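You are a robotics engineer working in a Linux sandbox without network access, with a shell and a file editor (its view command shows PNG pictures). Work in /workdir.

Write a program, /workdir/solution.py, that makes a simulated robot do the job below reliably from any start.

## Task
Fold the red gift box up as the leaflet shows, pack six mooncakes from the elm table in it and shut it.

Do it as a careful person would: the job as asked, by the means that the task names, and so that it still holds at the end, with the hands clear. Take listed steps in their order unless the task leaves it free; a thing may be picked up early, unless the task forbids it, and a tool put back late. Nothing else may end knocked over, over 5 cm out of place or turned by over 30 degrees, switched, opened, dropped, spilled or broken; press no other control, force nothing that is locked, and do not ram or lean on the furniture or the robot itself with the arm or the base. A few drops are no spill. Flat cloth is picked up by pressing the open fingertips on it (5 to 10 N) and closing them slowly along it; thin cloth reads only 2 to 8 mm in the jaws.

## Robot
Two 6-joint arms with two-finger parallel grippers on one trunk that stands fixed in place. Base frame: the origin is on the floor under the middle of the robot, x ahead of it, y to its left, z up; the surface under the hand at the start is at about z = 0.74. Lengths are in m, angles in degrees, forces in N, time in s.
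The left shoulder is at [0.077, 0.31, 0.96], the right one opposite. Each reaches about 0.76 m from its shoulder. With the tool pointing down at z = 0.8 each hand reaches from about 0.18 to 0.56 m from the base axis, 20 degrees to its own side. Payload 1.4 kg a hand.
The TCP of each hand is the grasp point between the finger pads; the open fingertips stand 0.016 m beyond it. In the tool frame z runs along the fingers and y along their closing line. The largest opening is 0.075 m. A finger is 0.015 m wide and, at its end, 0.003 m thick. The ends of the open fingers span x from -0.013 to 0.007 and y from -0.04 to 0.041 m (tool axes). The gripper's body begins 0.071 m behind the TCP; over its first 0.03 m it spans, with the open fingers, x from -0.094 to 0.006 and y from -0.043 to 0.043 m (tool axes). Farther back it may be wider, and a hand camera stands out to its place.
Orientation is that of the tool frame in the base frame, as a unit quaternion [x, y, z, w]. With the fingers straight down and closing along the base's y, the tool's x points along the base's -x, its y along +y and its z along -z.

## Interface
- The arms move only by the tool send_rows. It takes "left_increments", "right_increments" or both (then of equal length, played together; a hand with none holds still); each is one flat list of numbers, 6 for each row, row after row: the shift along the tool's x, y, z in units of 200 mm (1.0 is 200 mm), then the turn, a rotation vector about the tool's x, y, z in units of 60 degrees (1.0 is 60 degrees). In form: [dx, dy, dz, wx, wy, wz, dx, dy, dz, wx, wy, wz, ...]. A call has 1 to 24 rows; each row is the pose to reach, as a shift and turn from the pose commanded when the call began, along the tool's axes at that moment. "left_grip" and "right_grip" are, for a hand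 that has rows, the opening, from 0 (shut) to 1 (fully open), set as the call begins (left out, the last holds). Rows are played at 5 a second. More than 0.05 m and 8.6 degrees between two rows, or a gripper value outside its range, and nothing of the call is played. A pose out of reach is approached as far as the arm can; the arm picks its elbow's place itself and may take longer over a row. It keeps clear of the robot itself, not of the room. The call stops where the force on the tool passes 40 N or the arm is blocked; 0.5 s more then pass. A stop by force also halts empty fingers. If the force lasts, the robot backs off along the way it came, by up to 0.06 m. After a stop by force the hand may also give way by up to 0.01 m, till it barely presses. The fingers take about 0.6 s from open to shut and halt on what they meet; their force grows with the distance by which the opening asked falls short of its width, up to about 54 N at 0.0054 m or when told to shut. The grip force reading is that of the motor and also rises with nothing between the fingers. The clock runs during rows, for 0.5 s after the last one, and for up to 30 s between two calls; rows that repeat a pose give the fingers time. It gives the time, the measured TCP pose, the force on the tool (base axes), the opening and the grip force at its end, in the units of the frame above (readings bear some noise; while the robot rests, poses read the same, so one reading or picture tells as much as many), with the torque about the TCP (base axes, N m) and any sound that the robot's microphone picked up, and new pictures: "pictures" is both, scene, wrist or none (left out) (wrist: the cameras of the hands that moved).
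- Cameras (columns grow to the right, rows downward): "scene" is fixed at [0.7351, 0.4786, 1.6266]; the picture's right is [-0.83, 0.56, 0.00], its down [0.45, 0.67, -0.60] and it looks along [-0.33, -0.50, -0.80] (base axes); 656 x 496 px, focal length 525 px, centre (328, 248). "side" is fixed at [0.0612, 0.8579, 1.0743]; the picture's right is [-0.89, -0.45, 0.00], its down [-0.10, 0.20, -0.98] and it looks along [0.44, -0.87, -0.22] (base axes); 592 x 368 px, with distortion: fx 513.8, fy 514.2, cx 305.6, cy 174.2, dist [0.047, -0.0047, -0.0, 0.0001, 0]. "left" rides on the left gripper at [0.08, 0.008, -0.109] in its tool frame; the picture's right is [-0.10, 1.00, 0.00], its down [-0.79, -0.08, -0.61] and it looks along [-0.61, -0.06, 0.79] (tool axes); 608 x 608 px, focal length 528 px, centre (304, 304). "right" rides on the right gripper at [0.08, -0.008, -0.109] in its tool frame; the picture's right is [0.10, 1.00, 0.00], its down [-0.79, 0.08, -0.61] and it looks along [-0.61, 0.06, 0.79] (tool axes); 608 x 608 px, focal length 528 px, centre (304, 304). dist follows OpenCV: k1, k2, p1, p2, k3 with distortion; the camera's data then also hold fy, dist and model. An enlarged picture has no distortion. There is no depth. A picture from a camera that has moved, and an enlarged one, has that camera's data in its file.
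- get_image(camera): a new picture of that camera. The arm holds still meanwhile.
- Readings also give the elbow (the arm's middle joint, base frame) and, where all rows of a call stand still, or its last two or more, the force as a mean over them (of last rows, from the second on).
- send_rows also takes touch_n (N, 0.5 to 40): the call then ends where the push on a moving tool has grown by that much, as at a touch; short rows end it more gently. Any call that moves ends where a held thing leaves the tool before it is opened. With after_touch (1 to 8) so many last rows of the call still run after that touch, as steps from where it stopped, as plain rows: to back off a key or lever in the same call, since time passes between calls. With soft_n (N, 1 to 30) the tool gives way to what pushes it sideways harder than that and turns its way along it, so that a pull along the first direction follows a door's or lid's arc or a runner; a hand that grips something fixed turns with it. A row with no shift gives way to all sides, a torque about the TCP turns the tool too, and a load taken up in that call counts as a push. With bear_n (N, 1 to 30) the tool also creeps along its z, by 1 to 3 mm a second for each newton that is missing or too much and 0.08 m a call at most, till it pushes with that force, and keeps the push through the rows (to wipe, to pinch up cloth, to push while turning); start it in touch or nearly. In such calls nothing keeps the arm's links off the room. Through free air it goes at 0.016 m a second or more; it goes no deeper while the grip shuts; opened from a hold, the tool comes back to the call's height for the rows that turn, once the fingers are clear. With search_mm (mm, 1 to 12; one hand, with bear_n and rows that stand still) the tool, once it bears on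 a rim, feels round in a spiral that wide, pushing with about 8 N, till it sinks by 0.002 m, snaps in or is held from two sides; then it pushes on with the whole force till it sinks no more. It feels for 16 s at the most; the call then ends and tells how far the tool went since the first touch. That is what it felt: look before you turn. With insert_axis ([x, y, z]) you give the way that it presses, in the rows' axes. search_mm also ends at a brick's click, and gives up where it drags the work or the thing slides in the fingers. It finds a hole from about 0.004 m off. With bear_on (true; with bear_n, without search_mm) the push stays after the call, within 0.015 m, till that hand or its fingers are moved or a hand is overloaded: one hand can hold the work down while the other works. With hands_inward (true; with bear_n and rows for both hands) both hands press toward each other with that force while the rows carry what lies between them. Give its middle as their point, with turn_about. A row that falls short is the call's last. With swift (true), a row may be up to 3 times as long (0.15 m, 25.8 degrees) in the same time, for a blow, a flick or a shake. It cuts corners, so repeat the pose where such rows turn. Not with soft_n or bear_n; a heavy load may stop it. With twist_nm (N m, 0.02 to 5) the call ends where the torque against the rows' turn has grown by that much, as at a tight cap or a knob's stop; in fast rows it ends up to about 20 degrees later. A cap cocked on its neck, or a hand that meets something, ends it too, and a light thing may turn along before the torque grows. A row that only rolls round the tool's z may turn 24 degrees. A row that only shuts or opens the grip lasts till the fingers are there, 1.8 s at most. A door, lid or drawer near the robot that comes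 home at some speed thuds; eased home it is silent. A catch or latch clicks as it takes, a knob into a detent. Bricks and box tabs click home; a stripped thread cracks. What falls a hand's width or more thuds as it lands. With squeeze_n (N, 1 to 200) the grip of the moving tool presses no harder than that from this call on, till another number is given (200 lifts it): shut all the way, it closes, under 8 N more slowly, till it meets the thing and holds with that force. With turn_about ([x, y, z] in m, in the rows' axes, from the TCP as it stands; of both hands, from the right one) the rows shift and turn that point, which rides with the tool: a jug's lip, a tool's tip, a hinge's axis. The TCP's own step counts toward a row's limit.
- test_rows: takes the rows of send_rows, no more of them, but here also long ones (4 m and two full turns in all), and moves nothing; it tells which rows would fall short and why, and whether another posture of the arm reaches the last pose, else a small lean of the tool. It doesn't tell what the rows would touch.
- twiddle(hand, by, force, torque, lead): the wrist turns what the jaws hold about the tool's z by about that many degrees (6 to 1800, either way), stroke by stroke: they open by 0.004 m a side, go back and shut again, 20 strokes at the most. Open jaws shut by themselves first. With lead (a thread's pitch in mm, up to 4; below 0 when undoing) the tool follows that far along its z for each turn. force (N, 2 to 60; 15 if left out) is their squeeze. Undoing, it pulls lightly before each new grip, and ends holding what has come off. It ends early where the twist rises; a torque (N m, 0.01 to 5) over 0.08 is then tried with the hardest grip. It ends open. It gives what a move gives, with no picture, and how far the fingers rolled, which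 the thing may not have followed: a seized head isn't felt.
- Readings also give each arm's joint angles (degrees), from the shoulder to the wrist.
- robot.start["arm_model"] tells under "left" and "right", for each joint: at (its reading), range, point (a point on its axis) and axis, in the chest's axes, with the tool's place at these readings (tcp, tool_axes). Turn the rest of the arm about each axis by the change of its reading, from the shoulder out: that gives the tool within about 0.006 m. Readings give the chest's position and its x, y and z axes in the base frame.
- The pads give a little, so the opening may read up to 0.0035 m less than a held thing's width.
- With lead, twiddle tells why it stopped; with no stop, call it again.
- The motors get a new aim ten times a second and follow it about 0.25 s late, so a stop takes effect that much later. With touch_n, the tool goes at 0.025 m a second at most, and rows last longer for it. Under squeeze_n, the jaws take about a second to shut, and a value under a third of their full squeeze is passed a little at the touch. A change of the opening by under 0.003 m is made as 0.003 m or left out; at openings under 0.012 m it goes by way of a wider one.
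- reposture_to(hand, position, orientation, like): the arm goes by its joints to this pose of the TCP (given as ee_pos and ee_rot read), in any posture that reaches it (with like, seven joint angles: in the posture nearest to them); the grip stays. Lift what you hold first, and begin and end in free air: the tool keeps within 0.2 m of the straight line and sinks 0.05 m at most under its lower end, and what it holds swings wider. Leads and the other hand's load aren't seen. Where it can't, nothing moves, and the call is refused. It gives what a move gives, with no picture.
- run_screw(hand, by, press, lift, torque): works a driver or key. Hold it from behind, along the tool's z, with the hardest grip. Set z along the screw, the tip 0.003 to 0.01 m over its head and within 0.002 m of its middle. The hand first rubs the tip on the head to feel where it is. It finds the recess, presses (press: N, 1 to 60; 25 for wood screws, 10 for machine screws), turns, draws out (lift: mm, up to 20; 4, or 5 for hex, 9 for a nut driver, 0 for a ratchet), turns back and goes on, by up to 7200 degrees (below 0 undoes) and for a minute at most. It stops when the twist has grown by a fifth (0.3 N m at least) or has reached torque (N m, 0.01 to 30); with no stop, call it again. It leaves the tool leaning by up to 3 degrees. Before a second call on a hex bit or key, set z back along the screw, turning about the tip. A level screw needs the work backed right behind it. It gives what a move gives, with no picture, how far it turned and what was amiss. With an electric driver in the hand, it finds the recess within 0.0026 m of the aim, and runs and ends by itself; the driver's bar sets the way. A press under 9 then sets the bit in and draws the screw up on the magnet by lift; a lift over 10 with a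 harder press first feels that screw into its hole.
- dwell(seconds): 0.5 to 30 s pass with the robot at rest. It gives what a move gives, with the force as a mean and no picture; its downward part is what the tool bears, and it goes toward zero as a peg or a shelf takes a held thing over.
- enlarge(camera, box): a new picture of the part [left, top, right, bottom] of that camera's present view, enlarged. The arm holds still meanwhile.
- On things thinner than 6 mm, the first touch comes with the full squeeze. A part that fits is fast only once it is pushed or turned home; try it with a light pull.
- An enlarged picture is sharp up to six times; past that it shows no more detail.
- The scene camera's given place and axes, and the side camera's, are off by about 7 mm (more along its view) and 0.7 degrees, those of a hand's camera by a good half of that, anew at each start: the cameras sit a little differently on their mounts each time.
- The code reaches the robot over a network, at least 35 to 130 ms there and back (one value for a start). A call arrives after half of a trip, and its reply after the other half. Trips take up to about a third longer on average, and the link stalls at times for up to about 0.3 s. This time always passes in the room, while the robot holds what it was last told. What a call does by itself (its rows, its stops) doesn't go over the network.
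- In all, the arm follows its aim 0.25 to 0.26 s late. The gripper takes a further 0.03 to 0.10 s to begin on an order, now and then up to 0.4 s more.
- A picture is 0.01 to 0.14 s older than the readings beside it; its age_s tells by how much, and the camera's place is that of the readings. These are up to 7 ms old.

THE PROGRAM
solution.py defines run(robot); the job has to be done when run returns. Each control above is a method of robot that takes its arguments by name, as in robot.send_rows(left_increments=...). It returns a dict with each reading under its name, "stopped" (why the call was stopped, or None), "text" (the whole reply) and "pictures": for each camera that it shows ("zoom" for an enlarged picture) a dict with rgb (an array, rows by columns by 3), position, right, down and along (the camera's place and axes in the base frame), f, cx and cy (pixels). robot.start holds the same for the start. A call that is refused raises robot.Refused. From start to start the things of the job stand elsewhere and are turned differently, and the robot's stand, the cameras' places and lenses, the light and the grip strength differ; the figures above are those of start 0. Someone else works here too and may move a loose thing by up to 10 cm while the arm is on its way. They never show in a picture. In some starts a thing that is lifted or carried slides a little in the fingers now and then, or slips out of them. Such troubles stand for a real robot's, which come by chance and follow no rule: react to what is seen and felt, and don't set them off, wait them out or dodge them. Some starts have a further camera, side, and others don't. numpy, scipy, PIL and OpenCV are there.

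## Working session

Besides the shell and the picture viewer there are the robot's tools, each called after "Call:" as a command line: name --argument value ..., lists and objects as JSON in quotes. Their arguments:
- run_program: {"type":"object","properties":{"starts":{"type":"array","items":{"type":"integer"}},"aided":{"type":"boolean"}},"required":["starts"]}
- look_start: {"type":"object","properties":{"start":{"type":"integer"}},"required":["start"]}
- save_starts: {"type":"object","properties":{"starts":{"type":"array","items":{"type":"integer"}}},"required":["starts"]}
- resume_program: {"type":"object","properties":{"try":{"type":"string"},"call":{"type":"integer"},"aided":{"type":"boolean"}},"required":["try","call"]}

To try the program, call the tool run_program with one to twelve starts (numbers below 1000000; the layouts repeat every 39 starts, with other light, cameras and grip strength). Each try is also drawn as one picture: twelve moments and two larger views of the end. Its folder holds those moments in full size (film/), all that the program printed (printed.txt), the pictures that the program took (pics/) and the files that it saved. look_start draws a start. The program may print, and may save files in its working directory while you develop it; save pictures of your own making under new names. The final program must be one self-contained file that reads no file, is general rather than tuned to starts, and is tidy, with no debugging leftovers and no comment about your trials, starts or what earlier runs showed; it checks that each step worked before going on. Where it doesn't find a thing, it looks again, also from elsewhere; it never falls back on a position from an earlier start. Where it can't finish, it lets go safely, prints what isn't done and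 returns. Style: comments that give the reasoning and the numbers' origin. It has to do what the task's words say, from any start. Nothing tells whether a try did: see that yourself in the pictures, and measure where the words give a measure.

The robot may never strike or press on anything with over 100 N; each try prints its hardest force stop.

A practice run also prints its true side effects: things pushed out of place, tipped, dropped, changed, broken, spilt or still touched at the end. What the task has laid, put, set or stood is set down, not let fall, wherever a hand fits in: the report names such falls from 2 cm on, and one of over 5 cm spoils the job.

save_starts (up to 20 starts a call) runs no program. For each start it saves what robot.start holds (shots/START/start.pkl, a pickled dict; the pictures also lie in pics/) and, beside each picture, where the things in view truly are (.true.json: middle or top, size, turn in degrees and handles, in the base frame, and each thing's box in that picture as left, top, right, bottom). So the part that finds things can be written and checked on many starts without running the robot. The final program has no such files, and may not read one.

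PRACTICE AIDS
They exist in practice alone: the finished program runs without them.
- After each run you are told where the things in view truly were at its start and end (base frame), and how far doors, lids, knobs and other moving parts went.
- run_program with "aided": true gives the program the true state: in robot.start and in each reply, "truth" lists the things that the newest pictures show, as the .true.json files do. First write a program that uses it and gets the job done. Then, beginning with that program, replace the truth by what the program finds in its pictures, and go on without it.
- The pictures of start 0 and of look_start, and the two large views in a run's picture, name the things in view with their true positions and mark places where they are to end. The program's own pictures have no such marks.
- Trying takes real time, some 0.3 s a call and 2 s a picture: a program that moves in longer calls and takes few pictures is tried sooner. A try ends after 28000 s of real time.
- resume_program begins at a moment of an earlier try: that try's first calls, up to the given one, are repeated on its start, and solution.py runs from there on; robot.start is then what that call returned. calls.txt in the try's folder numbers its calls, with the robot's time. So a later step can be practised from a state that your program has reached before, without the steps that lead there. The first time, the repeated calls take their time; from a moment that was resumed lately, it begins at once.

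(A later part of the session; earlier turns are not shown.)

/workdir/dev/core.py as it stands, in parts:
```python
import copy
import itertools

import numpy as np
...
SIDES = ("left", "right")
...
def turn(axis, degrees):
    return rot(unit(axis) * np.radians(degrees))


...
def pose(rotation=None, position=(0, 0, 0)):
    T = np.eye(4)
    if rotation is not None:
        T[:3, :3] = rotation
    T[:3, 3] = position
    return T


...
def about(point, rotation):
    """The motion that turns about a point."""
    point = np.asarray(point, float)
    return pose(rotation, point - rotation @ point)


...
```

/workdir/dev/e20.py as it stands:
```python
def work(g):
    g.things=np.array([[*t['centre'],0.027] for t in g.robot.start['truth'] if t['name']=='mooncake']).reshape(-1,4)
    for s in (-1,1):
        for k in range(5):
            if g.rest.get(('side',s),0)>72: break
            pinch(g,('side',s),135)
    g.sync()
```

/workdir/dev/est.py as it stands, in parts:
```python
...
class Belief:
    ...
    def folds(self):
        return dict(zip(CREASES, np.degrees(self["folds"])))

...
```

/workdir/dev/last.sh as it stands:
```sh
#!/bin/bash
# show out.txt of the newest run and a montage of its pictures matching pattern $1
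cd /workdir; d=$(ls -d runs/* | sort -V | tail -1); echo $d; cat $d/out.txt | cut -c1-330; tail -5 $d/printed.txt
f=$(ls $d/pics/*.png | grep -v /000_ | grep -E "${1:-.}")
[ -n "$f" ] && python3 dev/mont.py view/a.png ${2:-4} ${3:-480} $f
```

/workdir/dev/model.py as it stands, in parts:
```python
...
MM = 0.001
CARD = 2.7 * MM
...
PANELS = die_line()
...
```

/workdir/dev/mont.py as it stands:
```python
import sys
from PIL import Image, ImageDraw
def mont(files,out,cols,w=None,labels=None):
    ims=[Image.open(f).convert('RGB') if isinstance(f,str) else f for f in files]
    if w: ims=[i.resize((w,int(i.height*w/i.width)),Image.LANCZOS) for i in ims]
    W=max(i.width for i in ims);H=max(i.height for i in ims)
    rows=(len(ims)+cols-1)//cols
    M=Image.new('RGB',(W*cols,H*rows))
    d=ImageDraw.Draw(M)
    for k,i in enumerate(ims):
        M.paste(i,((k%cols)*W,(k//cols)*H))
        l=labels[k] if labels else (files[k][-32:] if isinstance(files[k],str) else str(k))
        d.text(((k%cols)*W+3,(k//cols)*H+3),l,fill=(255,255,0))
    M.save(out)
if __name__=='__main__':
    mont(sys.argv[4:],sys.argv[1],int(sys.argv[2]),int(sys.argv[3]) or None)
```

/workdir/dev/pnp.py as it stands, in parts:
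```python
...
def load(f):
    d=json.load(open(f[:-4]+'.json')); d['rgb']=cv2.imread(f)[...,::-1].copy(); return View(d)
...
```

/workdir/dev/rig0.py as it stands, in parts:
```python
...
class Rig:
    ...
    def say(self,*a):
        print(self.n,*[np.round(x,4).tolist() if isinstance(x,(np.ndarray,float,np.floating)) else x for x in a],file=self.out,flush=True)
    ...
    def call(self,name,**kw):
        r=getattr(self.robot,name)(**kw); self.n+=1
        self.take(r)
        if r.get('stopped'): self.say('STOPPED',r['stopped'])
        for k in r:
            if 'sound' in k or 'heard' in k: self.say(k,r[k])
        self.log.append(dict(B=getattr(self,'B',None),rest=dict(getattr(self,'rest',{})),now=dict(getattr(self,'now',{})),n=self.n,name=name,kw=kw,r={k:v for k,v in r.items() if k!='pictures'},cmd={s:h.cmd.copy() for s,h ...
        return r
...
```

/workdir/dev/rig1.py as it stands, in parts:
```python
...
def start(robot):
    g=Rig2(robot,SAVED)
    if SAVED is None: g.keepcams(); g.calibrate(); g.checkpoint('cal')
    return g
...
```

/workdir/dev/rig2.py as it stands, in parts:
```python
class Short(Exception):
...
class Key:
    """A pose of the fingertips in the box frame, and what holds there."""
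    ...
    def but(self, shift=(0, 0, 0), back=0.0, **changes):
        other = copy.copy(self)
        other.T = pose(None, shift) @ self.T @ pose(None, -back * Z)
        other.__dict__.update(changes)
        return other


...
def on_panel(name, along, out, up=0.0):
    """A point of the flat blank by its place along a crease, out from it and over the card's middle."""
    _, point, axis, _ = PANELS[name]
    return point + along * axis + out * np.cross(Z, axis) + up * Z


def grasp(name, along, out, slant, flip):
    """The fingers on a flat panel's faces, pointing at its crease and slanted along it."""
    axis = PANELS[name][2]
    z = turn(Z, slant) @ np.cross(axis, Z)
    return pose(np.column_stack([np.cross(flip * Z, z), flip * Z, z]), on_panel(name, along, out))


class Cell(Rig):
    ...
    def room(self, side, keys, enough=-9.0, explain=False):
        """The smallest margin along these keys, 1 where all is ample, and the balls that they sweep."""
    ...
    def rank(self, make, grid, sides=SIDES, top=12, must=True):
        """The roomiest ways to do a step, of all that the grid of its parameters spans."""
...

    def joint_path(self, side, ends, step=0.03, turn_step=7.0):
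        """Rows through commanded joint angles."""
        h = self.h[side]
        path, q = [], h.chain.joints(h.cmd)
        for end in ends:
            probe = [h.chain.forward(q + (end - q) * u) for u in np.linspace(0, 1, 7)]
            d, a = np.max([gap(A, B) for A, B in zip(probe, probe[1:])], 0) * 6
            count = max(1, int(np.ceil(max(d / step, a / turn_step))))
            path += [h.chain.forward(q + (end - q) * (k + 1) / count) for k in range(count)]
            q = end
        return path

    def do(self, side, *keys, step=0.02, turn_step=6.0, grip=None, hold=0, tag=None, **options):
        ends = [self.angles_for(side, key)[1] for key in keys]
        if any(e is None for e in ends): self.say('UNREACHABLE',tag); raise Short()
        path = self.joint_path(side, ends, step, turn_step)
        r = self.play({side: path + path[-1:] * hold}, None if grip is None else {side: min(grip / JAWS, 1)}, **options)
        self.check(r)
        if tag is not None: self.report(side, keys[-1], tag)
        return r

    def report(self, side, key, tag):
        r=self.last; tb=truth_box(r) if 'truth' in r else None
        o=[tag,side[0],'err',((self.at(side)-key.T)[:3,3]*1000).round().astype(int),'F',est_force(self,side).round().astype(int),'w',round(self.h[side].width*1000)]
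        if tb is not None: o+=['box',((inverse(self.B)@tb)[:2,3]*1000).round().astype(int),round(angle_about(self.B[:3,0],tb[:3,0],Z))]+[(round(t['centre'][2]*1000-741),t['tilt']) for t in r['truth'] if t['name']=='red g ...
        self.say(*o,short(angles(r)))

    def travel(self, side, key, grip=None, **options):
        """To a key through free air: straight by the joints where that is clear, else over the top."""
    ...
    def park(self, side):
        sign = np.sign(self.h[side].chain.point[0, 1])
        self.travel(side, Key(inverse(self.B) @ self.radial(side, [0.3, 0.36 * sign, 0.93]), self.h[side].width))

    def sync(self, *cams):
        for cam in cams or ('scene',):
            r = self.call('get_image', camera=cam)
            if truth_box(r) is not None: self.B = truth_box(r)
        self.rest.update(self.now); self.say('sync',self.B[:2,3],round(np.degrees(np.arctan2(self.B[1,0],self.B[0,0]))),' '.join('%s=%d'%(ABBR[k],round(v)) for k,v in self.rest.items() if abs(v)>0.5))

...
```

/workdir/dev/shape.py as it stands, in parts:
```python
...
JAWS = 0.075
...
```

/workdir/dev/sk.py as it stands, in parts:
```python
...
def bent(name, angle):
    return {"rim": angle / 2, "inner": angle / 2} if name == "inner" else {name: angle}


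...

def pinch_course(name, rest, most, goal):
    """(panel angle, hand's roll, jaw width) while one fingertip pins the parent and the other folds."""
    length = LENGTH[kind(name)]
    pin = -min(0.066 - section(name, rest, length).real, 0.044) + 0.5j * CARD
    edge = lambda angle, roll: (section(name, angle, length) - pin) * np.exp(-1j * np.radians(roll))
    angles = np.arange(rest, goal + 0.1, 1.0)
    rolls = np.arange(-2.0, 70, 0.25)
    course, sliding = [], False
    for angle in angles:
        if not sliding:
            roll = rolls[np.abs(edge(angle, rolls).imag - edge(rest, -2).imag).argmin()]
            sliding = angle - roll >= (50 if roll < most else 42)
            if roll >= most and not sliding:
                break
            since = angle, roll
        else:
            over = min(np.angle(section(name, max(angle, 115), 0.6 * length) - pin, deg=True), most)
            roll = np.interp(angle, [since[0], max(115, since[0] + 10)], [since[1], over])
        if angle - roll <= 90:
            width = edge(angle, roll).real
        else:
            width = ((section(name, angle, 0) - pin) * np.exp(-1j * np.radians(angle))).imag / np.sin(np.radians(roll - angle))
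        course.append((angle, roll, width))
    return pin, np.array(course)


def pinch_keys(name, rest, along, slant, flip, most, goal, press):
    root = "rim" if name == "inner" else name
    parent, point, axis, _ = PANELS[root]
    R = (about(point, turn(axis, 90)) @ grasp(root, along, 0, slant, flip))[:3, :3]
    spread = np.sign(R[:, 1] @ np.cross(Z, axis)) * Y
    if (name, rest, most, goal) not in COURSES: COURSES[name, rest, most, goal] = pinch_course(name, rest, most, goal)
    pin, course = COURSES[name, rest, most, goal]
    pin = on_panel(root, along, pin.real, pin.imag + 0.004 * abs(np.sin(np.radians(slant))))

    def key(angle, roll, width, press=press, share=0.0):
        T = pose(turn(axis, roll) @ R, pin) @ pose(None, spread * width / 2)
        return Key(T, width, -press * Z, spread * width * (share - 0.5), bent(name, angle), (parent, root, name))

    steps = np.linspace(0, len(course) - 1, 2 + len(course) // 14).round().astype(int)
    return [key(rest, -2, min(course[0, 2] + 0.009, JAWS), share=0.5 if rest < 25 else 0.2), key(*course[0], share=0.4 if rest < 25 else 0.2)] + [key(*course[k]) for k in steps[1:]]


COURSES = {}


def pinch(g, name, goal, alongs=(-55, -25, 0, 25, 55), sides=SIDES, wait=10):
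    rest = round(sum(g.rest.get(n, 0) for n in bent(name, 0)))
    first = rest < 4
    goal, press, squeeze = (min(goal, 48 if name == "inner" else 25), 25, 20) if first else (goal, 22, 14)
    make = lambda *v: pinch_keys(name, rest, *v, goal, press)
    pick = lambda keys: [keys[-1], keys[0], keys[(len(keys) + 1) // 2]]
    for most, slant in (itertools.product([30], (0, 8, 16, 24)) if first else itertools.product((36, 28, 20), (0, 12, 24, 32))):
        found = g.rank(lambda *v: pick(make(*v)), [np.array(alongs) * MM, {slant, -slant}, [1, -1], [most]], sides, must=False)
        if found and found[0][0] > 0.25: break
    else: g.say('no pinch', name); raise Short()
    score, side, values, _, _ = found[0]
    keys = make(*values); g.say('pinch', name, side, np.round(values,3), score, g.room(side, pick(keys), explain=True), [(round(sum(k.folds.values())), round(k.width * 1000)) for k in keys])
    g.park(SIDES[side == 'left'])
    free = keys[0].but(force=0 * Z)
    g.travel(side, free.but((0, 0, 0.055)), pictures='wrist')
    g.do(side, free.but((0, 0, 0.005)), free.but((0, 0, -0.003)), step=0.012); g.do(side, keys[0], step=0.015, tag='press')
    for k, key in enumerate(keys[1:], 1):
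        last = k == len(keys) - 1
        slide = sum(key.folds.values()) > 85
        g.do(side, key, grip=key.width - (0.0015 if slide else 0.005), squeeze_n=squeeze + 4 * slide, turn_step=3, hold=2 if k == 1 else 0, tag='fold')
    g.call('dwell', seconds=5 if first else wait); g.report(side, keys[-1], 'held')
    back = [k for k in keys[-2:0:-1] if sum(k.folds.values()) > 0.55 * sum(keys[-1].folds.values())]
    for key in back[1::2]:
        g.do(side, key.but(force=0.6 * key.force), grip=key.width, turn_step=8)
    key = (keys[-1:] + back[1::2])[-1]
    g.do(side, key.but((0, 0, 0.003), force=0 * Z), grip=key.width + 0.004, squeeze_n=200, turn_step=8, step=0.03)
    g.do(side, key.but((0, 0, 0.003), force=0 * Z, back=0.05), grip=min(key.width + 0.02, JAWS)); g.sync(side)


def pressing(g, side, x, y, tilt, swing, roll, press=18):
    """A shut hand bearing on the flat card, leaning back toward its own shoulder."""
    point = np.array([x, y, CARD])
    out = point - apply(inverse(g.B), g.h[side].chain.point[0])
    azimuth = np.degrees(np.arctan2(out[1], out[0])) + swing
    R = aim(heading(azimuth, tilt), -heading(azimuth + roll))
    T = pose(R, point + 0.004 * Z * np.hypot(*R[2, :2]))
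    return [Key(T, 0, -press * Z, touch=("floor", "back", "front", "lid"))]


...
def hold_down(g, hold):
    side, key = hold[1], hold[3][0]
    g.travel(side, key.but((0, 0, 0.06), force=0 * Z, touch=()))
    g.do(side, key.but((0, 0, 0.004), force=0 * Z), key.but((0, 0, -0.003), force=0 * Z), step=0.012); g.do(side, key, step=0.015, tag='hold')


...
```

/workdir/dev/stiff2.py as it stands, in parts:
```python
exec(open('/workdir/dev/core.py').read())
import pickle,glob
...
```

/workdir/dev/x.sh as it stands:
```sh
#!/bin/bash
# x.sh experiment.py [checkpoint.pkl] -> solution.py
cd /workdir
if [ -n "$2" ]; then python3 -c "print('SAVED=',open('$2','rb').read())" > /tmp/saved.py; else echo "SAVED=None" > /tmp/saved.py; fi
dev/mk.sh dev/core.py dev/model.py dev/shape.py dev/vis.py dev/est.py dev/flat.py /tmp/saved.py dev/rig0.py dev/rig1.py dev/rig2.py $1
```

```bash
cd /workdir && python3 - <<'E'
import pickle,numpy as np
for e in pickle.load(open('runs/039_start32/log.pkl','rb')):
    if e['n'] in list(range(13,19))+list(range(61,67))+list(range(77,83)):
        r=e['r']; print(e['n'],np.round(e['q']['left']).astype(int),r['left_ft_force'],r['left_width'],r['left_grasp_force'],e['kw'].get('left_grip',0)*75)
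print(pickle.load(open('shots/32/start.pkl','rb'))['arm_model']['left']['range'])
E
```

```text
13 [ 20  66  53  61  89 108] [-1.1, 0.8, 1.1] 0.075 0.2 0
14 [ 19  66  55  61  89 108] [3.0, -1.6, 23.2] 0.0748 0.1 0
15 [ 20  65  56  60  89 108] [1.2, -0.1, 22.0] 0.0626 0.4 61.05402322435707
16 [ 20  56  73  45  91 109] [0.1, -0.8, 22.8] 0.0623 0.1 60.64478361460394
17 [ 22  50  87  32  94 110] [1.2, -0.9, 22.8] 0.0588 0.0 59.44015636965367
18 [ 22  50  87  32  94 110] [-0.3, 0.0, 23.7] 0.0588 0.1 0
61 [ 19  66  53  61  89 108] [0.5, 0.2, -0.2] 0.0746 0.1 0
62 [ 19  67  53  62  90 109] [1.1, -0.8, 19.6] 0.0743 0.1 0
63 [ 19  65  56  60  89 109] [1.4, -0.3, 21.4] 0.0622 0.0 60.85442479272887
64 [ 20  57  71  46  91 109] [2.1, -0.3, 19.8] 0.0602 6.0 59.99773296965262
65 [ 21  50  84  34  94 110] [1.6, 0.5, 21.2] 0.0596 3.6 58.44426831314665
66 [ 21  50  85  32  93 110] [1.2, -0.4, 0.5] 0.0567 0.0 56.257080156696475
77 [ 54  45  93  42  90 -37] [-1.8, 1.3, 5.1] 0.0749 0.1 0
78 [ 55  45  94  41  91 -37] [-1.9, -0.6, 27.0] 0.0748 0.1 0
79 [ 55  46  93  41  92 -37] [-2.4, -0.1, 24.8] 0.0622 0.0 61.05402322435707
80 [ 52  50  85  50  85 -41] [0.4, -2.5, 25.8] 0.062 0.0 60.64478361460394
81 [ 49  55  76  60  80 -44] [-0.3, -0.1, 24.9] 0.0585 0.1 59.44015636965367
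82 [ 49  55  76  60  80 -44] [-0.8, -0.8, 26.0] 0.0585 0.0 0
[[-148.0, 173.0], [-88.0, 118.0], [0.0, 0.0], [2.0, 175.0], [-88.0, 88.0], [2.0, 178.0], [-118.0, 118.0]]
```

```bash
cd /workdir && python3 - <<'E'
p='/workdir/dev/sk.py'; s=open(p).read()
s=s.replace("def pinch_course(name, rest, most, goal):","def pinch_course(name, rest, most, goal, off=0.0):")
s=s.replace("0.044) + 0.5j * CARD","0.044) - off + 0.5j * CARD")
s=s.replace("most, goal, press):","most, goal, press, off=0.0):")
s=s.replace("""    if (name, rest, most, goal) not in COURSES: COURSES[name, rest, most, goal] = pinch_course(name, rest, most, goal)
    pin, course = COURSES[name, rest, most, goal]
    pin = on_panel(root, along, pin.real,""","""    pin, course = pinch_course(name, rest, most, goal, off)
    pin = on_panel(root, along, pin.real + off,""").replace("def pinch_course","@functools.cache\ndef pinch_course").replace("COURSES = {}\n\n\n","")
s=s.replace("25, 20) if first else (goal, 22, 14)","24, 19) if first else (goal, 20, 14)")
a=s.index("    for k, key in enumerate(keys[1:], 1):"); b=s.index("    g.call('dwell', seconds=5 if first")
s=s[:a]+"""    g.do(side, keys[1], grip=keys[1].width - 0.014, squeeze_n=squeeze if rest < 30 else 5, hold=4, tag='shut')
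    off = g.h[side].width - keys[1].width + 0.001 if rest < 30 else 0
    keys = pinch_keys(name, rest, *values, goal, press, off); g.say('off', off, [(round(sum(k.folds.values())), round(k.width * 1000)) for k in keys])
    for key in keys[2:]:
        slide = sum(key.folds.values()) > 85
        g.do(side, key, grip=key.width - (0.0015 if slide else 0.008), squeeze_n=squeeze + 4 * slide, joint_step=2, hold=slide, tag='fold')
"""+s[b:]
s=s.replace("g.do(side, keys[0], step=0.015, tag='press')","g.do(side, keys[0], joint_step=2.5, tag='press')").replace("grip=key.width, turn_step=8)","grip=key.width, joint_step=4)")
open(p,'w').write(s)
p='/workdir/dev/rig2.py'; s=open(p).read()
s=s.replace("def joint_path(self, side, ends, step=0.03, turn_step=7.0):","def joint_path(self, side, ends, step=0.03, turn_step=7.0, joint_step=20):").replace("max(d / step, a / turn_step)","max(d / step, a / turn_step, abs(end - q).max() / joint_step)")
s=s.replace("turn_step=6.0, grip=None,","turn_step=6.0, joint_step=20, grip=None,").replace("path = self.joint_path(side, ends, step, turn_step)\n        r =","path = self.joint_path(side, ends, step, turn_step, joint_step)\n        r =")
s=s.replace("'w',round(self.h[side].width*1000)]","'w',round(self.h[side].width*1000),round(r.get(side+'_grasp_force',0))]")
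open(p,'w').write(s)
p='/workdir/dev/core.py'; s=open(p).read()
s=s.replace("import copy\n","import copy\nimport functools\n"); open(p,'w').write(s)
E
dev/x.sh "dev/sk.py dev/e20.py" runs/009_start32/cp_cal.pkl
```

```text
(no output)
```

Call:
resume_program --try "009_start32" --call 10 --aided true

```text
start 32: the program crashed; ended at 41 s after 5 calls; force stops 0; side effects: cake box is still touched; cake box left side is still touched; picture: runs/040_start32/film.png
truly, at the start (base frame, m): red gift box middle [0.422, 0.037, 0.741], turned -179.0 degrees; mooncake middle [0.487, -0.297, 0.753], turned -10.0 degrees; red gift box inside top [0.422, 0.035, 0.743], turned -179.0 degrees; mooncake middle [0.638, -0.2, 0.753], turned 44.0 degrees; mooncake middle [0.501, 0.286, 0.753], turned -73.0 degrees; mooncake middle [0.642, 0.145, 0.753], turned 20.0 degrees; mooncake middle [0.407, -0.313, 0.753], turned -39.0 degrees; mooncake middle [0.353, 0.274, 0.753], turned -104.0 degrees; red gift box right lid wing middle [0.317, -0.152, 0.741], turned to 0.0 degrees (shut 90.0, open 0.0); red gift box right back ear middle [0.306, -0.059, 0.741], turned to 0.0 degrees (shut 90.0, open 0.0); red gift box lid middle [0.425, -0.147, 0.741], turned to 0.0 degrees (shut 90.0, open 0.0); red gift box back wall middle [0.423, -0.058, 0.741], turned to -0.0 degrees (shut 90.0, open 0.0); red gift box right side middle [0.305, 0.035, 0.741], turned to 0.0 degrees (shut 90.0, open 0.0); red gift box lid flap middle [0.426, -0.233, 0.741], turned to 0.0 degrees (shut 90.0, open 0.0); green lead middle [0.393, 0.445, 0.742]; wide green plug middle [0.372, 0.559, 0.744], turned -107.0 degrees
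truly, at the end (base frame, m): red gift box middle [0.422, 0.037, 0.742], turned -179.0 degrees; mooncake middle [0.487, -0.297, 0.753], turned -10.0 degrees; red gift box inside top [0.422, 0.035, 0.743], turned -179.0 degrees; mooncake middle [0.638, -0.2, 0.753], turned 44.0 degrees; mooncake middle [0.501, 0.286, 0.753], turned -73.0 degrees; mooncake middle [0.642, 0.145, 0.753], turned 20.0 degrees; mooncake middle [0.407, -0.313, 0.753], turned -39.0 degrees; mooncake middle [0.353, 0.274, 0.753], turned -104.0 degrees; red gift box left front ear middle [0.538, 0.135, 0.742], turned to 0.0 degrees (shut 90.0, open 0.0); red gift box left side middle [0.539, 0.039, 0.741], turned to -0.0 degrees (shut 90.0, open 0.0); red gift box front wall middle [0.421, 0.132, 0.742], turned to 0.0 degrees (shut 90.0, open 0.0); red gift box wall top middle [0.421, 0.156, 0.742], turned to -0.0 degrees (shut 90.0, open 0.0); red gift box inner wall middle [0.42, 0.179, 0.742], turned to -0.0 degrees (shut 90.0, open 0.0); red gift box left back ear middle [0.54, -0.055, 0.742], turned to 0.0 degrees (shut 90.0, open 0.0); red gift box back wall middle [0.424, -0.058, 0.742], turned to -0.0 degrees (shut 90.0, open 0.0); red gift box right front ear middle [0.304, 0.132, 0.742], turned to 0.0 degrees (shut 90.0, open 0.0)
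truly, parts that move: red gift box right lid wing turns from 90 (shut) to 0 (open) degrees: 0 at the start, 0 to 0 on the way, 0 at the end; red gift box right back ear turns from 90 (shut) to 0 (open) degrees: 0 at the start, 0 to 0 on the way, 0 at the end; red gift box lid turns from 90 (shut) to 0 (open) degrees: 0 at the start, 0 to 0 on the way, 0 at the end; red gift box back wall turns from 90 (shut) to 0 (open) degrees: -0 at the start, -0 to -0 on the way, -0 at the end; red gift box right side turns from 90 (shut) to 0 (open) degrees: 0 at the start, 0 to 0 on the way, 0 at the end; red gift box lid flap turns from 90 (shut) to 0 (open) degrees: 0 at the start, 0 to 0 on the way, 0 at the end; red gift box right front ear turns from 90 (shut) to 0 (open) degrees: 0 at the start, 0 to 0 on the way, 0 at the end; red gift box left front ear turns from 90 (shut) to 0 (open) degrees: 0 at the start, 0 to 0 on the way, 0 at the end
Traceback (most recent call last):
  File "solution.py", line 980, in run
    try: work(g)
         ~~~~^^^
  File "solution.py", line 1119, in work
    pinch(g,('side',s),135)
    ~~~~~^^^^^^^^^^^^^^^^^^
  File "solution.py", line 1067, in pinch
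    g.do(side, key, grip=key.width - (0.0015 if slide else 0.008), squeeze_n=squeeze + 4 * slide, joint_step=2, hold=slide, tag='fold')
    ~~~~^^^^^^^^^^^^^^^^^^^^^^^^^^^^^^^^^^^^^^^^^^^^^^^^^^^^^^^^^^^^^^^^^^^^^^^^^^^^^^^^^^^^^^^^^^^^^^^^^^^^^^^^^^^^^^^^^^^^^^^^^^^^^^^
  File "solution.py", line 917, in do
    r = self.play({side: path + path[-1:] * hold}, None if grip is None else {side: min(grip / JAWS, 1)}, **options)
                                ~~~~~~~~~~^~~~~~
TypeError: can't multiply sequence by non-int of type 'numpy.bool'
```

```bash
cd /workdir && dev/last.sh zzz
```

```text
runs/040_start32
10 pinch ('side', -1) left [-0.055, 0.0, 1.0, 30.0] 0.3435 (np.float64(0.31), ('joints', 0)) [(0, 75), (0, 66), (12, 66), (25, 64)]
14 press l err [4, -3, -6] F [0, 0, -22] w 75 0 box [0, 1] 0 (0, 0) 
15 shut l err [4, -2, -5] F [-1, 0, -23] w 62 15 box [0, 1] 0 (1, 0) 
15 off -0.0031 [(0, 72), (0, 63), (12, 63), (25, 61)]
15 checkpoint end call 15
    ~~~~^^^^^^^^^^^^^^^^^^^^^^^^^^^^^^^^^^^^^^^^^^^^^^^^^^^^^^^^^^^^^^^^^^^^^^^^^^^^^^^^^^^^^^^^^^^^^^^^^^^^^^^^^^^^^^^^^^^^^^^^^^^^^^^
  File "solution.py", line 917, in do
    r = self.play({side: path + path[-1:] * hold}, None if grip is None else {side: min(grip / JAWS, 1)}, **options)
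                                ~~~~~~~~~~^~~~~~
TypeError: can't multiply sequence by non-int of type 'numpy.bool'
```

```bash
cd /workdir && sed -i 's/path\[-1:\] \* hold/path[-1:] * int(hold)/' dev/rig2.py && dev/x.sh "dev/sk.py dev/e20.py" runs/009_start32/cp_cal.pkl
```

```text
(no output)
```

Call:
resume_program --try "009_start32" --call 10 --aided true

```text
start 32: the program ran to its end; ended at 356 s after 152 calls; force stops 0; side effects: none; picture: runs/041_start32/film.png
truly, at the start (base frame, m): red gift box middle [0.422, 0.037, 0.741], turned -179.0 degrees; mooncake middle [0.487, -0.297, 0.753], turned -10.0 degrees; red gift box inside top [0.422, 0.035, 0.743], turned -179.0 degrees; mooncake middle [0.638, -0.2, 0.753], turned 44.0 degrees; mooncake middle [0.501, 0.286, 0.753], turned -73.0 degrees; mooncake middle [0.642, 0.145, 0.753], turned 20.0 degrees; mooncake middle [0.407, -0.313, 0.753], turned -39.0 degrees; mooncake middle [0.353, 0.274, 0.753], turned -104.0 degrees; red gift box right lid wing middle [0.317, -0.152, 0.741], turned to 0.0 degrees (shut 90.0, open 0.0); red gift box right back ear middle [0.306, -0.059, 0.741], turned to 0.0 degrees (shut 90.0, open 0.0); red gift box lid middle [0.425, -0.147, 0.741], turned to 0.0 degrees (shut 90.0, open 0.0); red gift box back wall middle [0.423, -0.058, 0.741], turned to -0.0 degrees (shut 90.0, open 0.0); red gift box right side middle [0.305, 0.035, 0.741], turned to 0.0 degrees (shut 90.0, open 0.0); red gift box lid flap middle [0.426, -0.233, 0.741], turned to 0.0 degrees (shut 90.0, open 0.0); green lead middle [0.393, 0.445, 0.742]; wide green plug middle [0.372, 0.559, 0.744], turned -107.0 degrees
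truly, at the end (base frame, m): red gift box middle [0.42, 0.028, 0.742], turned -178.0 degrees; mooncake middle [0.487, -0.297, 0.753], turned -10.0 degrees; red gift box inside top [0.42, 0.026, 0.743], turned -178.0 degrees; mooncake middle [0.638, -0.2, 0.753], turned 44.0 degrees; mooncake middle [0.501, 0.286, 0.753], turned -73.0 degrees; mooncake middle [0.642, 0.145, 0.753], turned 20.0 degrees; mooncake middle [0.407, -0.313, 0.753], turned -39.0 degrees; mooncake middle [0.353, 0.274, 0.753], turned -104.0 degrees; red gift box right front ear middle [0.304, 0.122, 0.752], turned to 0.0 degrees (shut 90.0, open 0.0); red gift box right side middle [0.306, 0.025, 0.753], turned to 32.4 degrees (shut 90.0, open 0.0); red gift box front wall middle [0.417, 0.123, 0.742], turned to 0.2 degrees (shut 90.0, open 0.0); red gift box wall top middle [0.417, 0.147, 0.742], turned to -0.0 degrees (shut 90.0, open 0.0); red gift box inner wall middle [0.416, 0.17, 0.742], turned to -0.0 degrees (shut 90.0, open 0.0); red gift box right back ear middle [0.309, -0.069, 0.752], turned to 0.0 degrees (shut 90.0, open 0.0); red gift box left front ear middle [0.518, 0.127, 0.762], turned to -0.1 degrees (shut 90.0, open 0.0); red gift box back wall middle [0.422, -0.067, 0.742], turned to -0.0 degrees (shut 90.0, open 0.0)
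truly, parts that move: red gift box right lid wing turns from 90 (shut) to 0 (open) degrees: 0 at the start, 0 to 0 on the way, 0 at the end; red gift box right back ear turns from 90 (shut) to 0 (open) degrees: 0 at the start, 0 to 0 on the way, 0 at the end; red gift box lid turns from 90 (shut) to 0 (open) degrees: 0 at the start, 0 to 0 on the way, -0 at the end; red gift box back wall turns from 90 (shut) to 0 (open) degrees: -0 at the start, -0 to 0.1 on the way, -0 at the end; red gift box right side turns from 90 (shut) to 0 (open) degrees: 0 at the start, 0 to 59.2 on the way, 32.4 at the end; red gift box lid flap turns from 90 (shut) to 0 (open) degrees: 0 at the start, 0 to 0 on the way, 0 at the end; red gift box right front ear turns from 90 (shut) to 0 (open) degrees: 0 at the start, 0 to 0 on the way, 0 at the end; red gift box left front ear turns from 90 (shut) to 0 (open) degrees: 0 at the start, -0.1 to 0 on the way, -0.1 at the end
```

```bash
cd /workdir && dev/last.sh zzz | sed 's/np.float64//g' | cut -c1-200
```

```text
runs/041_start32
10 pinch ('side', -1) left [-0.055, 0.0, 1.0, 30.0] 0.3435 ((0.31), ('joints', 0)) [(0, 75), (0, 66), (12, 66), (25, 64)]
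14 press l err [4, -1, -6] F [0, 0, -22] w 75 0 box [0, 1] 0 (0, 0) 
15 shut l err [4, 0, -5] F [-1, 0, -23] w 62 16 box [0, 1] 0 (0, 0) 
15 off -0.0035 [(0, 72), (0, 63), (12, 62), (25, 61)]
16 fold l err [3, 0, -6] F [-3, 0, -23] w 61 16 box [0, 1] 0 (0, 0) ls=12
17 fold l err [5, -1, -7] F [-2, 0, -22] w 54 0 box [0, 1] 0 (0, 0) ls=6
18 held l err [5, -1, -7] F [-2, 0, -22] w 54 0 box [0, 1] 0 (0, 0) ls=6
21 sync [0.421, 0.037] -179 ls=6
21 pinch ('side', -1) left [-0.055, 0.0, 1.0, 36.0] 0.2672 ((0.24), ('joints', 2)) [(6, 75), (6, 66), (18, 65), (30, 64), (42, 62), (54, 59), (66, 56)]
26 press l err [1, -2, -4] F [0, 0, -19] w 75 0 box [0, 0] 0 (0, 0) ls=6
27 shut l err [2, -1, -4] F [-1, 0, -19] w 61 11 box [-1, 0] 0 (0, 0) ls=6
27 off -0.0037 [(6, 71), (6, 62), (17, 62), (28, 60), (40, 59), (51, 56), (62, 54)]
28 fold l err [1, -1, -4] F [-2, 0, -19] w 61 9 box [-1, 0] 0 (0, 0) ls=13
29 fold l err [3, -1, -5] F [-2, 0, -19] w 52 0 box [0, 0] 0 (0, 0) ls=7
30 fold l err [3, -2, -5] F [-2, 0, -19] w 52 0 box [0, 0] 0 (0, 0) ls=7
31 STOPPED stopped in row 5 (left hand): the arm was blocked (hand on something outside); the commanded pose is now the measured one
31 fold l err [-5, 3, 2] F [0, 0, 0] w 49 0 box [-1, 0] 0 (1, 0) ls=7
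32 STOPPED stopped in row 9 (left hand): the arm was blocked (hand on something outside); the commanded pose is now the measured one
32 fold l err [-4, 3, 3] F [0, 0, 0] w 46 0 box [0, 0] 0 (1, 0) ls=7
33 held l err [-2, 2, 0] F [-1, 0, 0] w 46 0 box [0, 0] 0 (1, 0) ls=7
37 sync [0.418, 0.037] -178 ls=7
37 pinch ('side', -1) left [-0.055, 12.0, -1.0, 36.0] 1.1372 ((1.37), ('joints', 1)) [(7, 75), (7, 66), (19, 65), (31, 64), (43, 61), (55, 59), (67, 55)]
42 press l err [11, -5, -4] F [-1, 1, -20] w 75 0 box [0, 0] 0 (1, 0) ls=6
43 shut l err [5, -5, -4] F [-1, 1, -19] w 69 16 box [-1, 0] 0 (1, 0) ls=8
43 off 0.0044 [(7, 75), (7, 70), (20, 69), (33, 67), (46, 65), (59, 61), (72, 57)]
44 fold l err [8, -4, -4] F [-3, 0, -20] w 68 12 box [-1, 0] 0 (0, 0) ls=18
45 fold l err [9, -3, -5] F [-4, 0, -20] w 67 11 box [-1, 0] 0 (0, 0) ls=31
46 fold l err [9, -4, -6] F [-3, 0, -20] w 58 8 box [-1, 0] 0 (0, 0) ls=42
47 fold l err [12, -4, -7] F [-4, 0, -20] w 52 0 box [0, 0] 0 (0, 0) ls=17
48 fold l err [11, -6, -8] F [-4, 0, -21] w 48 0 box [0, 0] 0 (0, 0) ls=17
49 held l err [11, -5, -8] F [-4, 0, -21] w 48 0 box [0, 0] 0 (0, 0) ls=17
53 sync [0.417, 0.036] -178 ls=17
53 pinch ('side', -1) left [-0.055, 12.0, -1.0, 36.0] 1.1424 ((1.42), ('joints', 1)) [(17, 75), (17, 66), (30, 64), (43, 62), (56, 59), (69, 55), (83, 50), (96, 42), (109, 34), (122, 25), (135, 19)]
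57 press l err [11, -3, -3] F [-1, 1, -20] w 74 0 box [0, 0] 0 (1, 0) ls=17
58 shut l err [4, -3, -4] F [-1, 1, -19] w 67 10 box [-1, 0] 0 (0, 0) ls=18
58 off 0.0027 [(17, 75), (17, 68), (30, 67), (43, 64), (56, 61), (69, 57), (83, 51), (96, 44), (109, 36), (122, 27), (135, 21)]
59 fold l err [4, -2, -4] F [-3, 0, -19] w 62 9 box [-1, 0] 0 (0, 0) ls=30
60 fold l err [5, -2, -5] F [-3, 0, -19] w 57 7 box [-1, 0] 0 (0, 0) ls=42
61 fold l err [5, -2, -6] F [-2, 0, -19] w 52 0 box [-1, 0] 0 (0, 0) ls=52
62 fold l err [4, -2, -6] F [-2, 0, -18] w 49 0 box [-1, 0] 0 (0, 0) ls=61
63 STOPPED stopped in row 6 (left hand): the arm was blocked (hand on something outside); the commanded pose is now the measured one
63 fold l err [-12, -1, 6] F [0, 0, 0] w 44 0 box [3, 1] 0 (1, 0) ls=30
64 STOPPED stopped in row 9 (left hand): the arm was blocked (hand on something outside); the commanded pose is now the measured one
64 fold l err [-12, -2, 6] F [0, 0, 0] w 44 0 box [3, 1] 0 (1, 0) ls=30
65 STOPPED stopped in row 9 (left hand): the arm was blocked (hand on something outside); the commanded pose is now the measured one
65 fold l err [-12, -1, 5] F [0, 0, 0] w 34 0 box [4, 1] 1 (1, 0) ls=30
66 STOPPED stopped in row 9 (left hand): the arm was blocked (hand on something outside); the commanded pose is now the measured one
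66 fold l err [-12, -1, 7] F [0, 0, 0] w 26 0 box [5, 2] 1 (1, 0) ls=30
67 STOPPED stopped in row 10 (left hand): the arm was blocked (hand on something outside); the commanded pose is now the measured one
67 fold l err [-12, -1, 7] F [0, 0, 0] w 20 0 box [6, 2] 1 (1, 0) ls=30
68 held l err [-9, -1, 4] F [-1, 0, 0] w 20 0 box [6, 2] 1 (1, 0) ls=30
69 STOPPED stopped in row 5 (left hand): the arm was blocked (hand on something outside); the commanded pose is now the measured one
73 sync [0.405, 0.03] -176 ls=30
73 pinch ('side', -1) left [-0.055, 0.0, -1.0, 36.0] 1.1053 ((1.05), ('joints', 1)) [(30, 74), (30, 65), (43, 63), (56, 59), (69, 55), (82, 49), (96, 43), (109, 36), (122, 28), (135, 22)]
77 press l err [11, 2, -3] F [-3, 0, -19] w 74 0 box [0, 0] 0 (1, 0) ls=30
78 shut l err [6, 2, -4] F [-2, 0, -19] w 71 4 box [0, 0] 0 (0, 0) ls=30
78 off 0 [(30, 74), (30, 65), (43, 63), (56, 59), (69, 55), (82, 49), (96, 43), (109, 36), (122, 28), (135, 22)]
79 fold l err [11, 4, -4] F [-4, -1, -19] w 56 1 box [0, 0] 0 (0, 0) ls=59
80 fold l err [11, 4, -4] F [-4, 0, -20] w 53 0 box [0, 0] 0 (0, 0) ls=69
81 fold l err [11, 4, -4] F [-4, -1, -20] w 48 0 box [0, 0] 0 (0, 0) ls=82
82 fold l err [12, 3, -5] F [-4, -1, -20] w 42 0 box [0, 0] 0 (0, 0) ls=93
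83 fold l err [11, 3, -4] F [-4, -1, -21] w 42 0 box [0, 0] 0 (0, 0) ls=98
84 fold l err [11, 2, -4] F [-4, -1, -21] w 35 0 box [0, 0] 0 (0, 0) ls=109
85 fold l err [10, 3, -3] F [-4, -1, -22] w 27 0 box [0, 0] 0 (0, 0) ls=122
86 fold l err [10, 3, -4] F [-4, -1, -21] w 21 0 box [0, 0] 0 (0, 0) ls=134
87 held l err [10, 3, -4] F [-4, -1, -21] w 21 0 box [0, 0] 0 (0, 0) ls=134
92 sync [0.403, 0.029] -175 ls=79
92 pinch ('side', 1) left [-0.025, 0.0, 1.0, 30.0] 1.2 ((2.3), ('joints', 0)) [(0, 75), (0, 66), (12, 66), (25, 64)]
96 press l err [13, -1, 1] F [-1, 0, -25] w 75 0 box [0, 0] 0 (0, 0) 
97 shut l err [10, -1, 1] F [0, 0, -25] w 56 16 box [1, 0] 0 (0, 0) 
97 off -0.0088 [(0, 66), (0, 57), (12, 57), (25, 56)]
98 fold l err [13, -1, 1] F [2, 0, -25] w 55 15 box [1, 0] 0 (0, 0) rs=14
99 fold l err [15, -1, 0] F [1, 0, -23] w 50 8 box [1, 0] 0 (0, 0) rs=27
100 held l err [15, -1, 0] F [1, 0, -23] w 50 9 box [1, 0] 0 (0, 0) rs=27
103 sync [0.405, 0.029] -175 ls=79 rs=10
103 pinch ('side', 1) left [0.055, 0.0, 1.0, 36.0] 0.6657 ((0.61), ('joints', 0)) [(10, 75), (10, 66), (22, 65), (34, 63), (47, 61), (59, 58), (71, 54)]
107 press l err [13, 0, 2] F [-2, 0, -22] w 75 0 box [0, 0] 0 (0, 0) rs=10
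108 shut l err [10, 0, 1] F [-1, 0, -22] w 56 0 box [2, 0] 0 (1, 0) rs=10
108 off -0.0088 [(10, 66), (10, 57), (23, 56), (36, 55), (49, 53), (62, 50)]
109 fold l err [15, 0, 1] F [1, 0, -21] w 51 9 box [2, 0] 0 (0, 0) rs=25
110 fold l err [16, 0, 1] F [0, 0, -19] w 47 3 box [1, 0] -1 (0, 0) rs=29
111 fold l err [16, 0, -1] F [0, 0, -18] w 43 0 box [0, 1] -1 (1, 0) rs=11
112 fold l err [16, -1, -1] F [-1, 0, -17] w 43 0 box [0, 0] -1 (1, 0) rs=11
113 held l err [16, -1, -1] F [-1, 0, -17] w 43 0 box [0, 0] -1 (1, 0) rs=11
117 sync [0.407, 0.029] -176 ls=79 rs=11
117 pinch ('side', 1) left [0.055, 0.0, 1.0, 36.0] 0.6087 ((0.55), ('joints', 0)) [(11, 75), (11, 66), (23, 65), (35, 63), (48, 60), (60, 57), (72, 54)]
121 press l err [11, 0, 2] F [-2, 0, -22] w 74 0 box [0, 0] 0 (0, 0) rs=11
122 shut l err [8, -1, 1] F [-1, 0, -22] w 57 18 box [1, 0] 0 (1, 0) rs=11
122 off -0.0078 [(11, 67), (11, 58), (24, 57), (37, 55), (51, 53), (64, 50)]
123 fold l err [12, -1, 1] F [1, 0, -21] w 56 10 box [1, 0] 0 (0, 0) rs=26
124 fold l err [13, -1, 1] F [1, 0, -20] w 50 3 box [0, 1] 0 (0, 0) rs=34
125 fold l err [15, -1, 0] F [0, 0, -18] w 46 0 box [-3, 1] 0 (1, 0) rs=14
126 fold l err [14, -1, -2] F [-1, 0, -17] w 41 0 box [-2, 1] 0 (1, 0) rs=14
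127 held l err [14, -1, -2] F [-1, 0, -17] w 41 0 box [-2, 1] 0 (1, 0) rs=14
131 sync [0.412, 0.028] -177 ls=79 rs=14
131 pinch ('side', 1) left [0.055, 0.0, 1.0, 36.0] 0.431 ((0.39), ('joints', 0)) [(14, 75), (14, 66), (26, 64), (39, 62), (51, 60), (64, 56), (76, 52)]
135 press l err [10, 0, 2] F [-2, 0, -22] w 75 0 box [0, 0] 0 (0, 0) rs=14
136 shut l err [8, 0, 1] F [-1, 0, -21] w 58 11 box [1, 0] 0 (0, 0) rs=14
136 off -0.0065 [(14, 68), (14, 59), (25, 58), (36, 57), (47, 55), (58, 53), (69, 50)]
137 fold l err [13, 0, 1] F [1, 0, -21] w 53 8 box [1, 0] 0 (0, 0) rs=26
138 fold l err [14, 0, 1] F [1, 0, -20] w 50 2 box [0, 0] 0 (0, 0) rs=33
139 fold l err [14, 0, 0] F [0, 0, -19] w 47 1 box [-1, 0] 0 (0, 0) rs=38
140 fold l err [15, 0, -1] F [0, 0, -18] w 43 0 box [-2, 1] 0 (1, 0) rs=16
141 fold l err [15, 0, -2] F [-1, 0, -17] w 43 0 box [-2, 1] 0 (1, 0) rs=16
142 held l err [15, 0, -2] F [-1, 0, -17] w 43 0 box [-2, 1] 0 (1, 0) rs=16
146 sync [0.417, 0.028] -178 ls=79 rs=16
146 pinch ('side', 1) left [0.055, -12.0, 1.0, 36.0] 0.9481 ((0.86), ('joints', 0)) [(16, 75), (16, 66), (29, 64), (42, 62), (56, 58), (69, 55), (82, 50), (95, 43), (109, 34), (122, 25), (135, 19)]
150 press l err [12, 0, 1] F [-2, 0, -23] w 74 0 box [0, 0] 0 (0, 0) rs=16
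151 shut l err [9, -1, 1] F [-1, 1, -23] w 58 11 box [1, 0] 0 (1, 0) rs=16
151 off -0.0072 [(16, 68), (16, 59), (27, 57), (38, 56), (49, 54), (60, 52), (71, 49)]
152 fold l err [14, -1, 1] F [1, 0, -21] w 54 9 box [1, 0] 0 (1, 0) rs=28
153 fold l err [14, -1, 1] F [1, 0, -20] w 49 7 box [1, 0] 0 (1, 0) rs=38
154 fold l err [15, -2, 0] F [1, 0, -19] w 46 2 box [1, 0] 0 (0, 0) rs=47
155 fold l err [15, -2, -1] F [0, 0, -18] w 43 0 box [1, 0] 0 (1, 0) rs=56
156 fold l err [17, -2, -3] F [-1, 0, -17] w 40 0 box [-1, 0] 0 (1, 0) rs=59
157 held l err [17, -2, -3] F [-1, 0, -17] w 40 0 box [-1, 0] 0 (1, 0) rs=59
161 sync [0.42, 0.028] -178 ls=79 rs=32
162 sync [0.42, 0.028] -178 ls=79 rs=32
162 checkpoint end call 162
```

```bash
cd /workdir && python3 - <<'E'
p='/workdir/dev/sk.py'; s=open(p).read()
a=s.index("def pinch_keys"); b=s.index("def pressing")
new='''def pinch_keys(name, rest, along, slant, flip, most, goal, off=0.0):
    root = "rim" if name == "inner" else name
    parent, point, axis, _ = PANELS[root]
    R = (about(point, turn(axis, 90)) @ grasp(root, along, 0, slant, flip))[:3, :3]
    spread = np.sign(R[:, 1] @ np.cross(Z, axis)) * Y
    pin, course = pinch_course(name, rest, most, goal, off)
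    pin = on_panel(root, along, pin.real + off, pin.imag + 0.004 * abs(np.sin(np.radians(slant))))
    creases = len(bent(name, 0))

    def key(angle, roll, width, share=0.0):
        press = np.interp(angle / creases, [30, 45, 70], [24, 17, 11] if rest < 22 * creases else [15, 15, 10])
        press *= np.interp(roll, [18, 36], [1, 0.8]) if press > 15 else 1
        T = pose(turn(axis, roll) @ R, pin) @ pose(None, spread * width / 2)
        return Key(T, width, -press * Z, spread * width * (share - 0.5), bent(name, angle), (parent, root, name))

    steps = np.linspace(0, len(course) - 1, 2 + len(course) // 16).round().astype(int)
    return [key(rest, -2, min(course[0, 2] + 0.009, JAWS), 0.5), key(*course[0], 0.55)] + [key(*course[k]) for k in steps[1:]]


def land(g, side, key, tag=None):
    free = key.but(force=0 * Z)
    g.do(side, free.but((0, 0, 0.005)), free.but((0, 0, -0.010)), step=0.012)
    g.do(side, key, joint_step=2.5, tag=tag)


def pinch(g, name, goal, alongs=(-55, -25, 0, 25, 55), sides=SIDES, wait=10):
    total = lambda folds: sum(folds.get(n, 0) for n in bent(name, 0))
    rest, creases = round(total(g.rest)), len(bent(name, 0))
    if rest < 4: goal, mosts, slants = 22 * creases, [30], (0, 8, 16, 24)
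    elif rest < 22: goal, mosts, slants = 50 * creases ** 0.5, (28, 22), (0, 12, 24, 32)
    else: mosts, slants = (32, 24, 18), (0, 12, 24, 32)
    make = lambda *v: pinch_keys(name, rest, *v, goal)
    pick = lambda keys: [keys[-1], keys[0], keys[(len(keys) + 1) // 2]]
    for most, slant in itertools.product(mosts, slants):
        found = g.rank(lambda *v: pick(make(*v)), [np.array(alongs) * MM, {slant, -slant}, [1, -1], [most]], sides, must=False)
        if found and found[0][0] > 0.4: break
    else: g.say('no pinch', name); raise Short()
    score, side, values, _, _ = found[0]
    keys = make(*values); g.say('pinch', name, side, np.round(values,3), score, g.room(side, pick(keys), explain=True))
    g.park(SIDES[side == 'left'])
    g.travel(side, keys[0].but((0, 0, 0.055), force=0 * Z), pictures='wrist')
    land(g, side, keys[0])
    squeeze = lambda key: 18 if total(key.folds) < 34 * creases and rest < 22 * creases else 11
    if rest < 38:
        g.do(side, keys[1], grip=keys[1].width - 0.016, squeeze_n=squeeze(keys[1]) if rest < 22 else 6, hold=5, tag='shut')
        off = g.h[side].width - keys[1].width + 0.001
        keys = pinch_keys(name, rest, *values, goal, off); g.say('off', off, [(round(total(k.folds)), round(k.width * 1000)) for k in keys])
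    for key in keys[2:]:
        slide = rest >= 22 and total(key.folds) > 55
        r = g.do(side, key, grip=key.width - (0.0015 if slide else 0.005 if rest >= 22 else 0.02), squeeze_n=squeeze(key), joint_step=2.5, hold=slide, tag='fold' if rest < 22 or key is keys[-1] else None)
        if r['stopped'] or g.h[side].width < key.width - 0.017: break
    else:
        g.call('dwell', seconds=wait); g.report(side, key, 'held')
        back = [k for k in keys[-2:0:-1] if total(k.folds) > 0.55 * total(key.folds)]
        for key in back[1::2] if rest >= 22 else []:
            g.do(side, key.but(force=0.7 * key.force), grip=key.width, joint_step=4)
    g.do(side, key.but((0, 0, 0.003), force=0 * Z), grip=g.h[side].width + 0.004, squeeze_n=200, turn_step=8, step=0.03)
    g.do(side, key.but((0, 0, 0.003), force=0 * Z, back=0.05), grip=min(key.width + 0.02, JAWS)); g.sync(side)


'''
s=s[:a]+new+s[b:]
s=s.replace("g.do(side, key.but((0, 0, 0.004), force=0 * Z), key.but((0, 0, -0.003), force=0 * Z), step=0.012); g.do(side, key, step=0.015, tag='hold')","land(g, side, key, 'hold')")
open(p,'w').write(s)
E
sed -i 's/range(5)/range(6)/' dev/e20.py
sed -i "s/cut -c1-330/sed 's\/np.float64\/\/g' | cut -c1-220/" dev/last.sh
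dev/x.sh "dev/sk.py dev/e20.py" runs/009_start32/cp_cal.pkl
```

```text
(no output)
```

Call:
resume_program --try "009_start32" --call 10 --aided true

```text
start 32: the program crashed; ended at 96 s after 34 calls; force stops 0; side effects: none; picture: runs/042_start32/film.png
truly, at the start (base frame, m): red gift box middle [0.422, 0.037, 0.741], turned -179.0 degrees; mooncake middle [0.487, -0.297, 0.753], turned -10.0 degrees; red gift box inside top [0.422, 0.035, 0.743], turned -179.0 degrees; mooncake middle [0.638, -0.2, 0.753], turned 44.0 degrees; mooncake middle [0.501, 0.286, 0.753], turned -73.0 degrees; mooncake middle [0.642, 0.145, 0.753], turned 20.0 degrees; mooncake middle [0.407, -0.313, 0.753], turned -39.0 degrees; mooncake middle [0.353, 0.274, 0.753], turned -104.0 degrees; red gift box right lid wing middle [0.317, -0.152, 0.741], turned to 0.0 degrees (shut 90.0, open 0.0); red gift box right back ear middle [0.306, -0.059, 0.741], turned to 0.0 degrees (shut 90.0, open 0.0); red gift box lid middle [0.425, -0.147, 0.741], turned to 0.0 degrees (shut 90.0, open 0.0); red gift box back wall middle [0.423, -0.058, 0.741], turned to -0.0 degrees (shut 90.0, open 0.0); red gift box right side middle [0.305, 0.035, 0.741], turned to 0.0 degrees (shut 90.0, open 0.0); red gift box lid flap middle [0.426, -0.233, 0.741], turned to 0.0 degrees (shut 90.0, open 0.0); green lead middle [0.393, 0.445, 0.742]; wide green plug middle [0.372, 0.559, 0.744], turned -107.0 degrees
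truly, at the end (base frame, m): red gift box middle [0.411, 0.035, 0.742], turned -177.0 degrees; mooncake middle [0.487, -0.297, 0.753], turned -10.0 degrees; red gift box inside top [0.411, 0.033, 0.743], turned -177.0 degrees; mooncake middle [0.638, -0.2, 0.753], turned 44.0 degrees; mooncake middle [0.501, 0.286, 0.753], turned -73.0 degrees; mooncake middle [0.642, 0.145, 0.753], turned 20.0 degrees; mooncake middle [0.407, -0.313, 0.753], turned -39.0 degrees; mooncake middle [0.353, 0.274, 0.753], turned -104.0 degrees; red gift box left front ear middle [0.521, 0.138, 0.747], turned to 0.0 degrees (shut 90.0, open 0.0); red gift box left side middle [0.527, 0.041, 0.747], turned to 14.2 degrees (shut 90.0, open 0.0); red gift box front wall middle [0.405, 0.129, 0.742], turned to 0.0 degrees (shut 90.0, open 0.0); red gift box wall top middle [0.404, 0.153, 0.742], turned to -0.0 degrees (shut 90.0, open 0.0); red gift box inner wall middle [0.403, 0.177, 0.742], turned to -0.0 degrees (shut 90.0, open 0.0); red gift box left back ear middle [0.532, -0.052, 0.747], turned to 0.0 degrees (shut 90.0, open 0.0); red gift box back wall middle [0.416, -0.06, 0.742], turned to -0.0 degrees (shut 90.0, open 0.0); red gift box right front ear middle [0.288, 0.124, 0.742], turned to 0.0 degrees (shut 90.0, open 0.0)
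truly, parts that move: red gift box right lid wing turns from 90 (shut) to 0 (open) degrees: 0 at the start, 0 to 0 on the way, 0 at the end; red gift box right back ear turns from 90 (shut) to 0 (open) degrees: 0 at the start, 0 to 0 on the way, 0 at the end; red gift box lid turns from 90 (shut) to 0 (open) degrees: 0 at the start, 0 to 0 on the way, 0 at the end; red gift box back wall turns from 90 (shut) to 0 (open) degrees: -0 at the start, -0 to -0 on the way, -0 at the end; red gift box right side turns from 90 (shut) to 0 (open) degrees: 0 at the start, 0 to 0 on the way, 0 at the end; red gift box lid flap turns from 90 (shut) to 0 (open) degrees: 0 at the start, 0 to 0 on the way, 0 at the end; red gift box right front ear turns from 90 (shut) to 0 (open) degrees: 0 at the start, 0 to 0 on the way, 0 at the end; red gift box left front ear turns from 90 (shut) to 0 (open) degrees: 0 at the start, 0 to 0 on the way, 0 at the end
Traceback (most recent call last):
  File "solution.py", line 980, in run
    try: work(g)
         ~~~~^^^
  File "solution.py", line 1132, in work
    pinch(g,('side',s),135)
    ~~~~~^^^^^^^^^^^^^^^^^^
  File "solution.py", line 1070, in pinch
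    g.travel(side, keys[0].but((0, 0, 0.055), force=0 * Z), pictures='wrist')
    ~~~~~~~~^^^^^^^^^^^^^^^^^^^^^^^^^^^^^^^^^^^^^^^^^^^^^^^^^^^^^^^^^^^^^^^^^
  File "solution.py", line 950, in travel
    if best[0] < 0: self.say('TIGHT TRAVEL',side,best[0],best[2:])
       ~~~~^^^
TypeError: 'NoneType' object is not subscriptable
```

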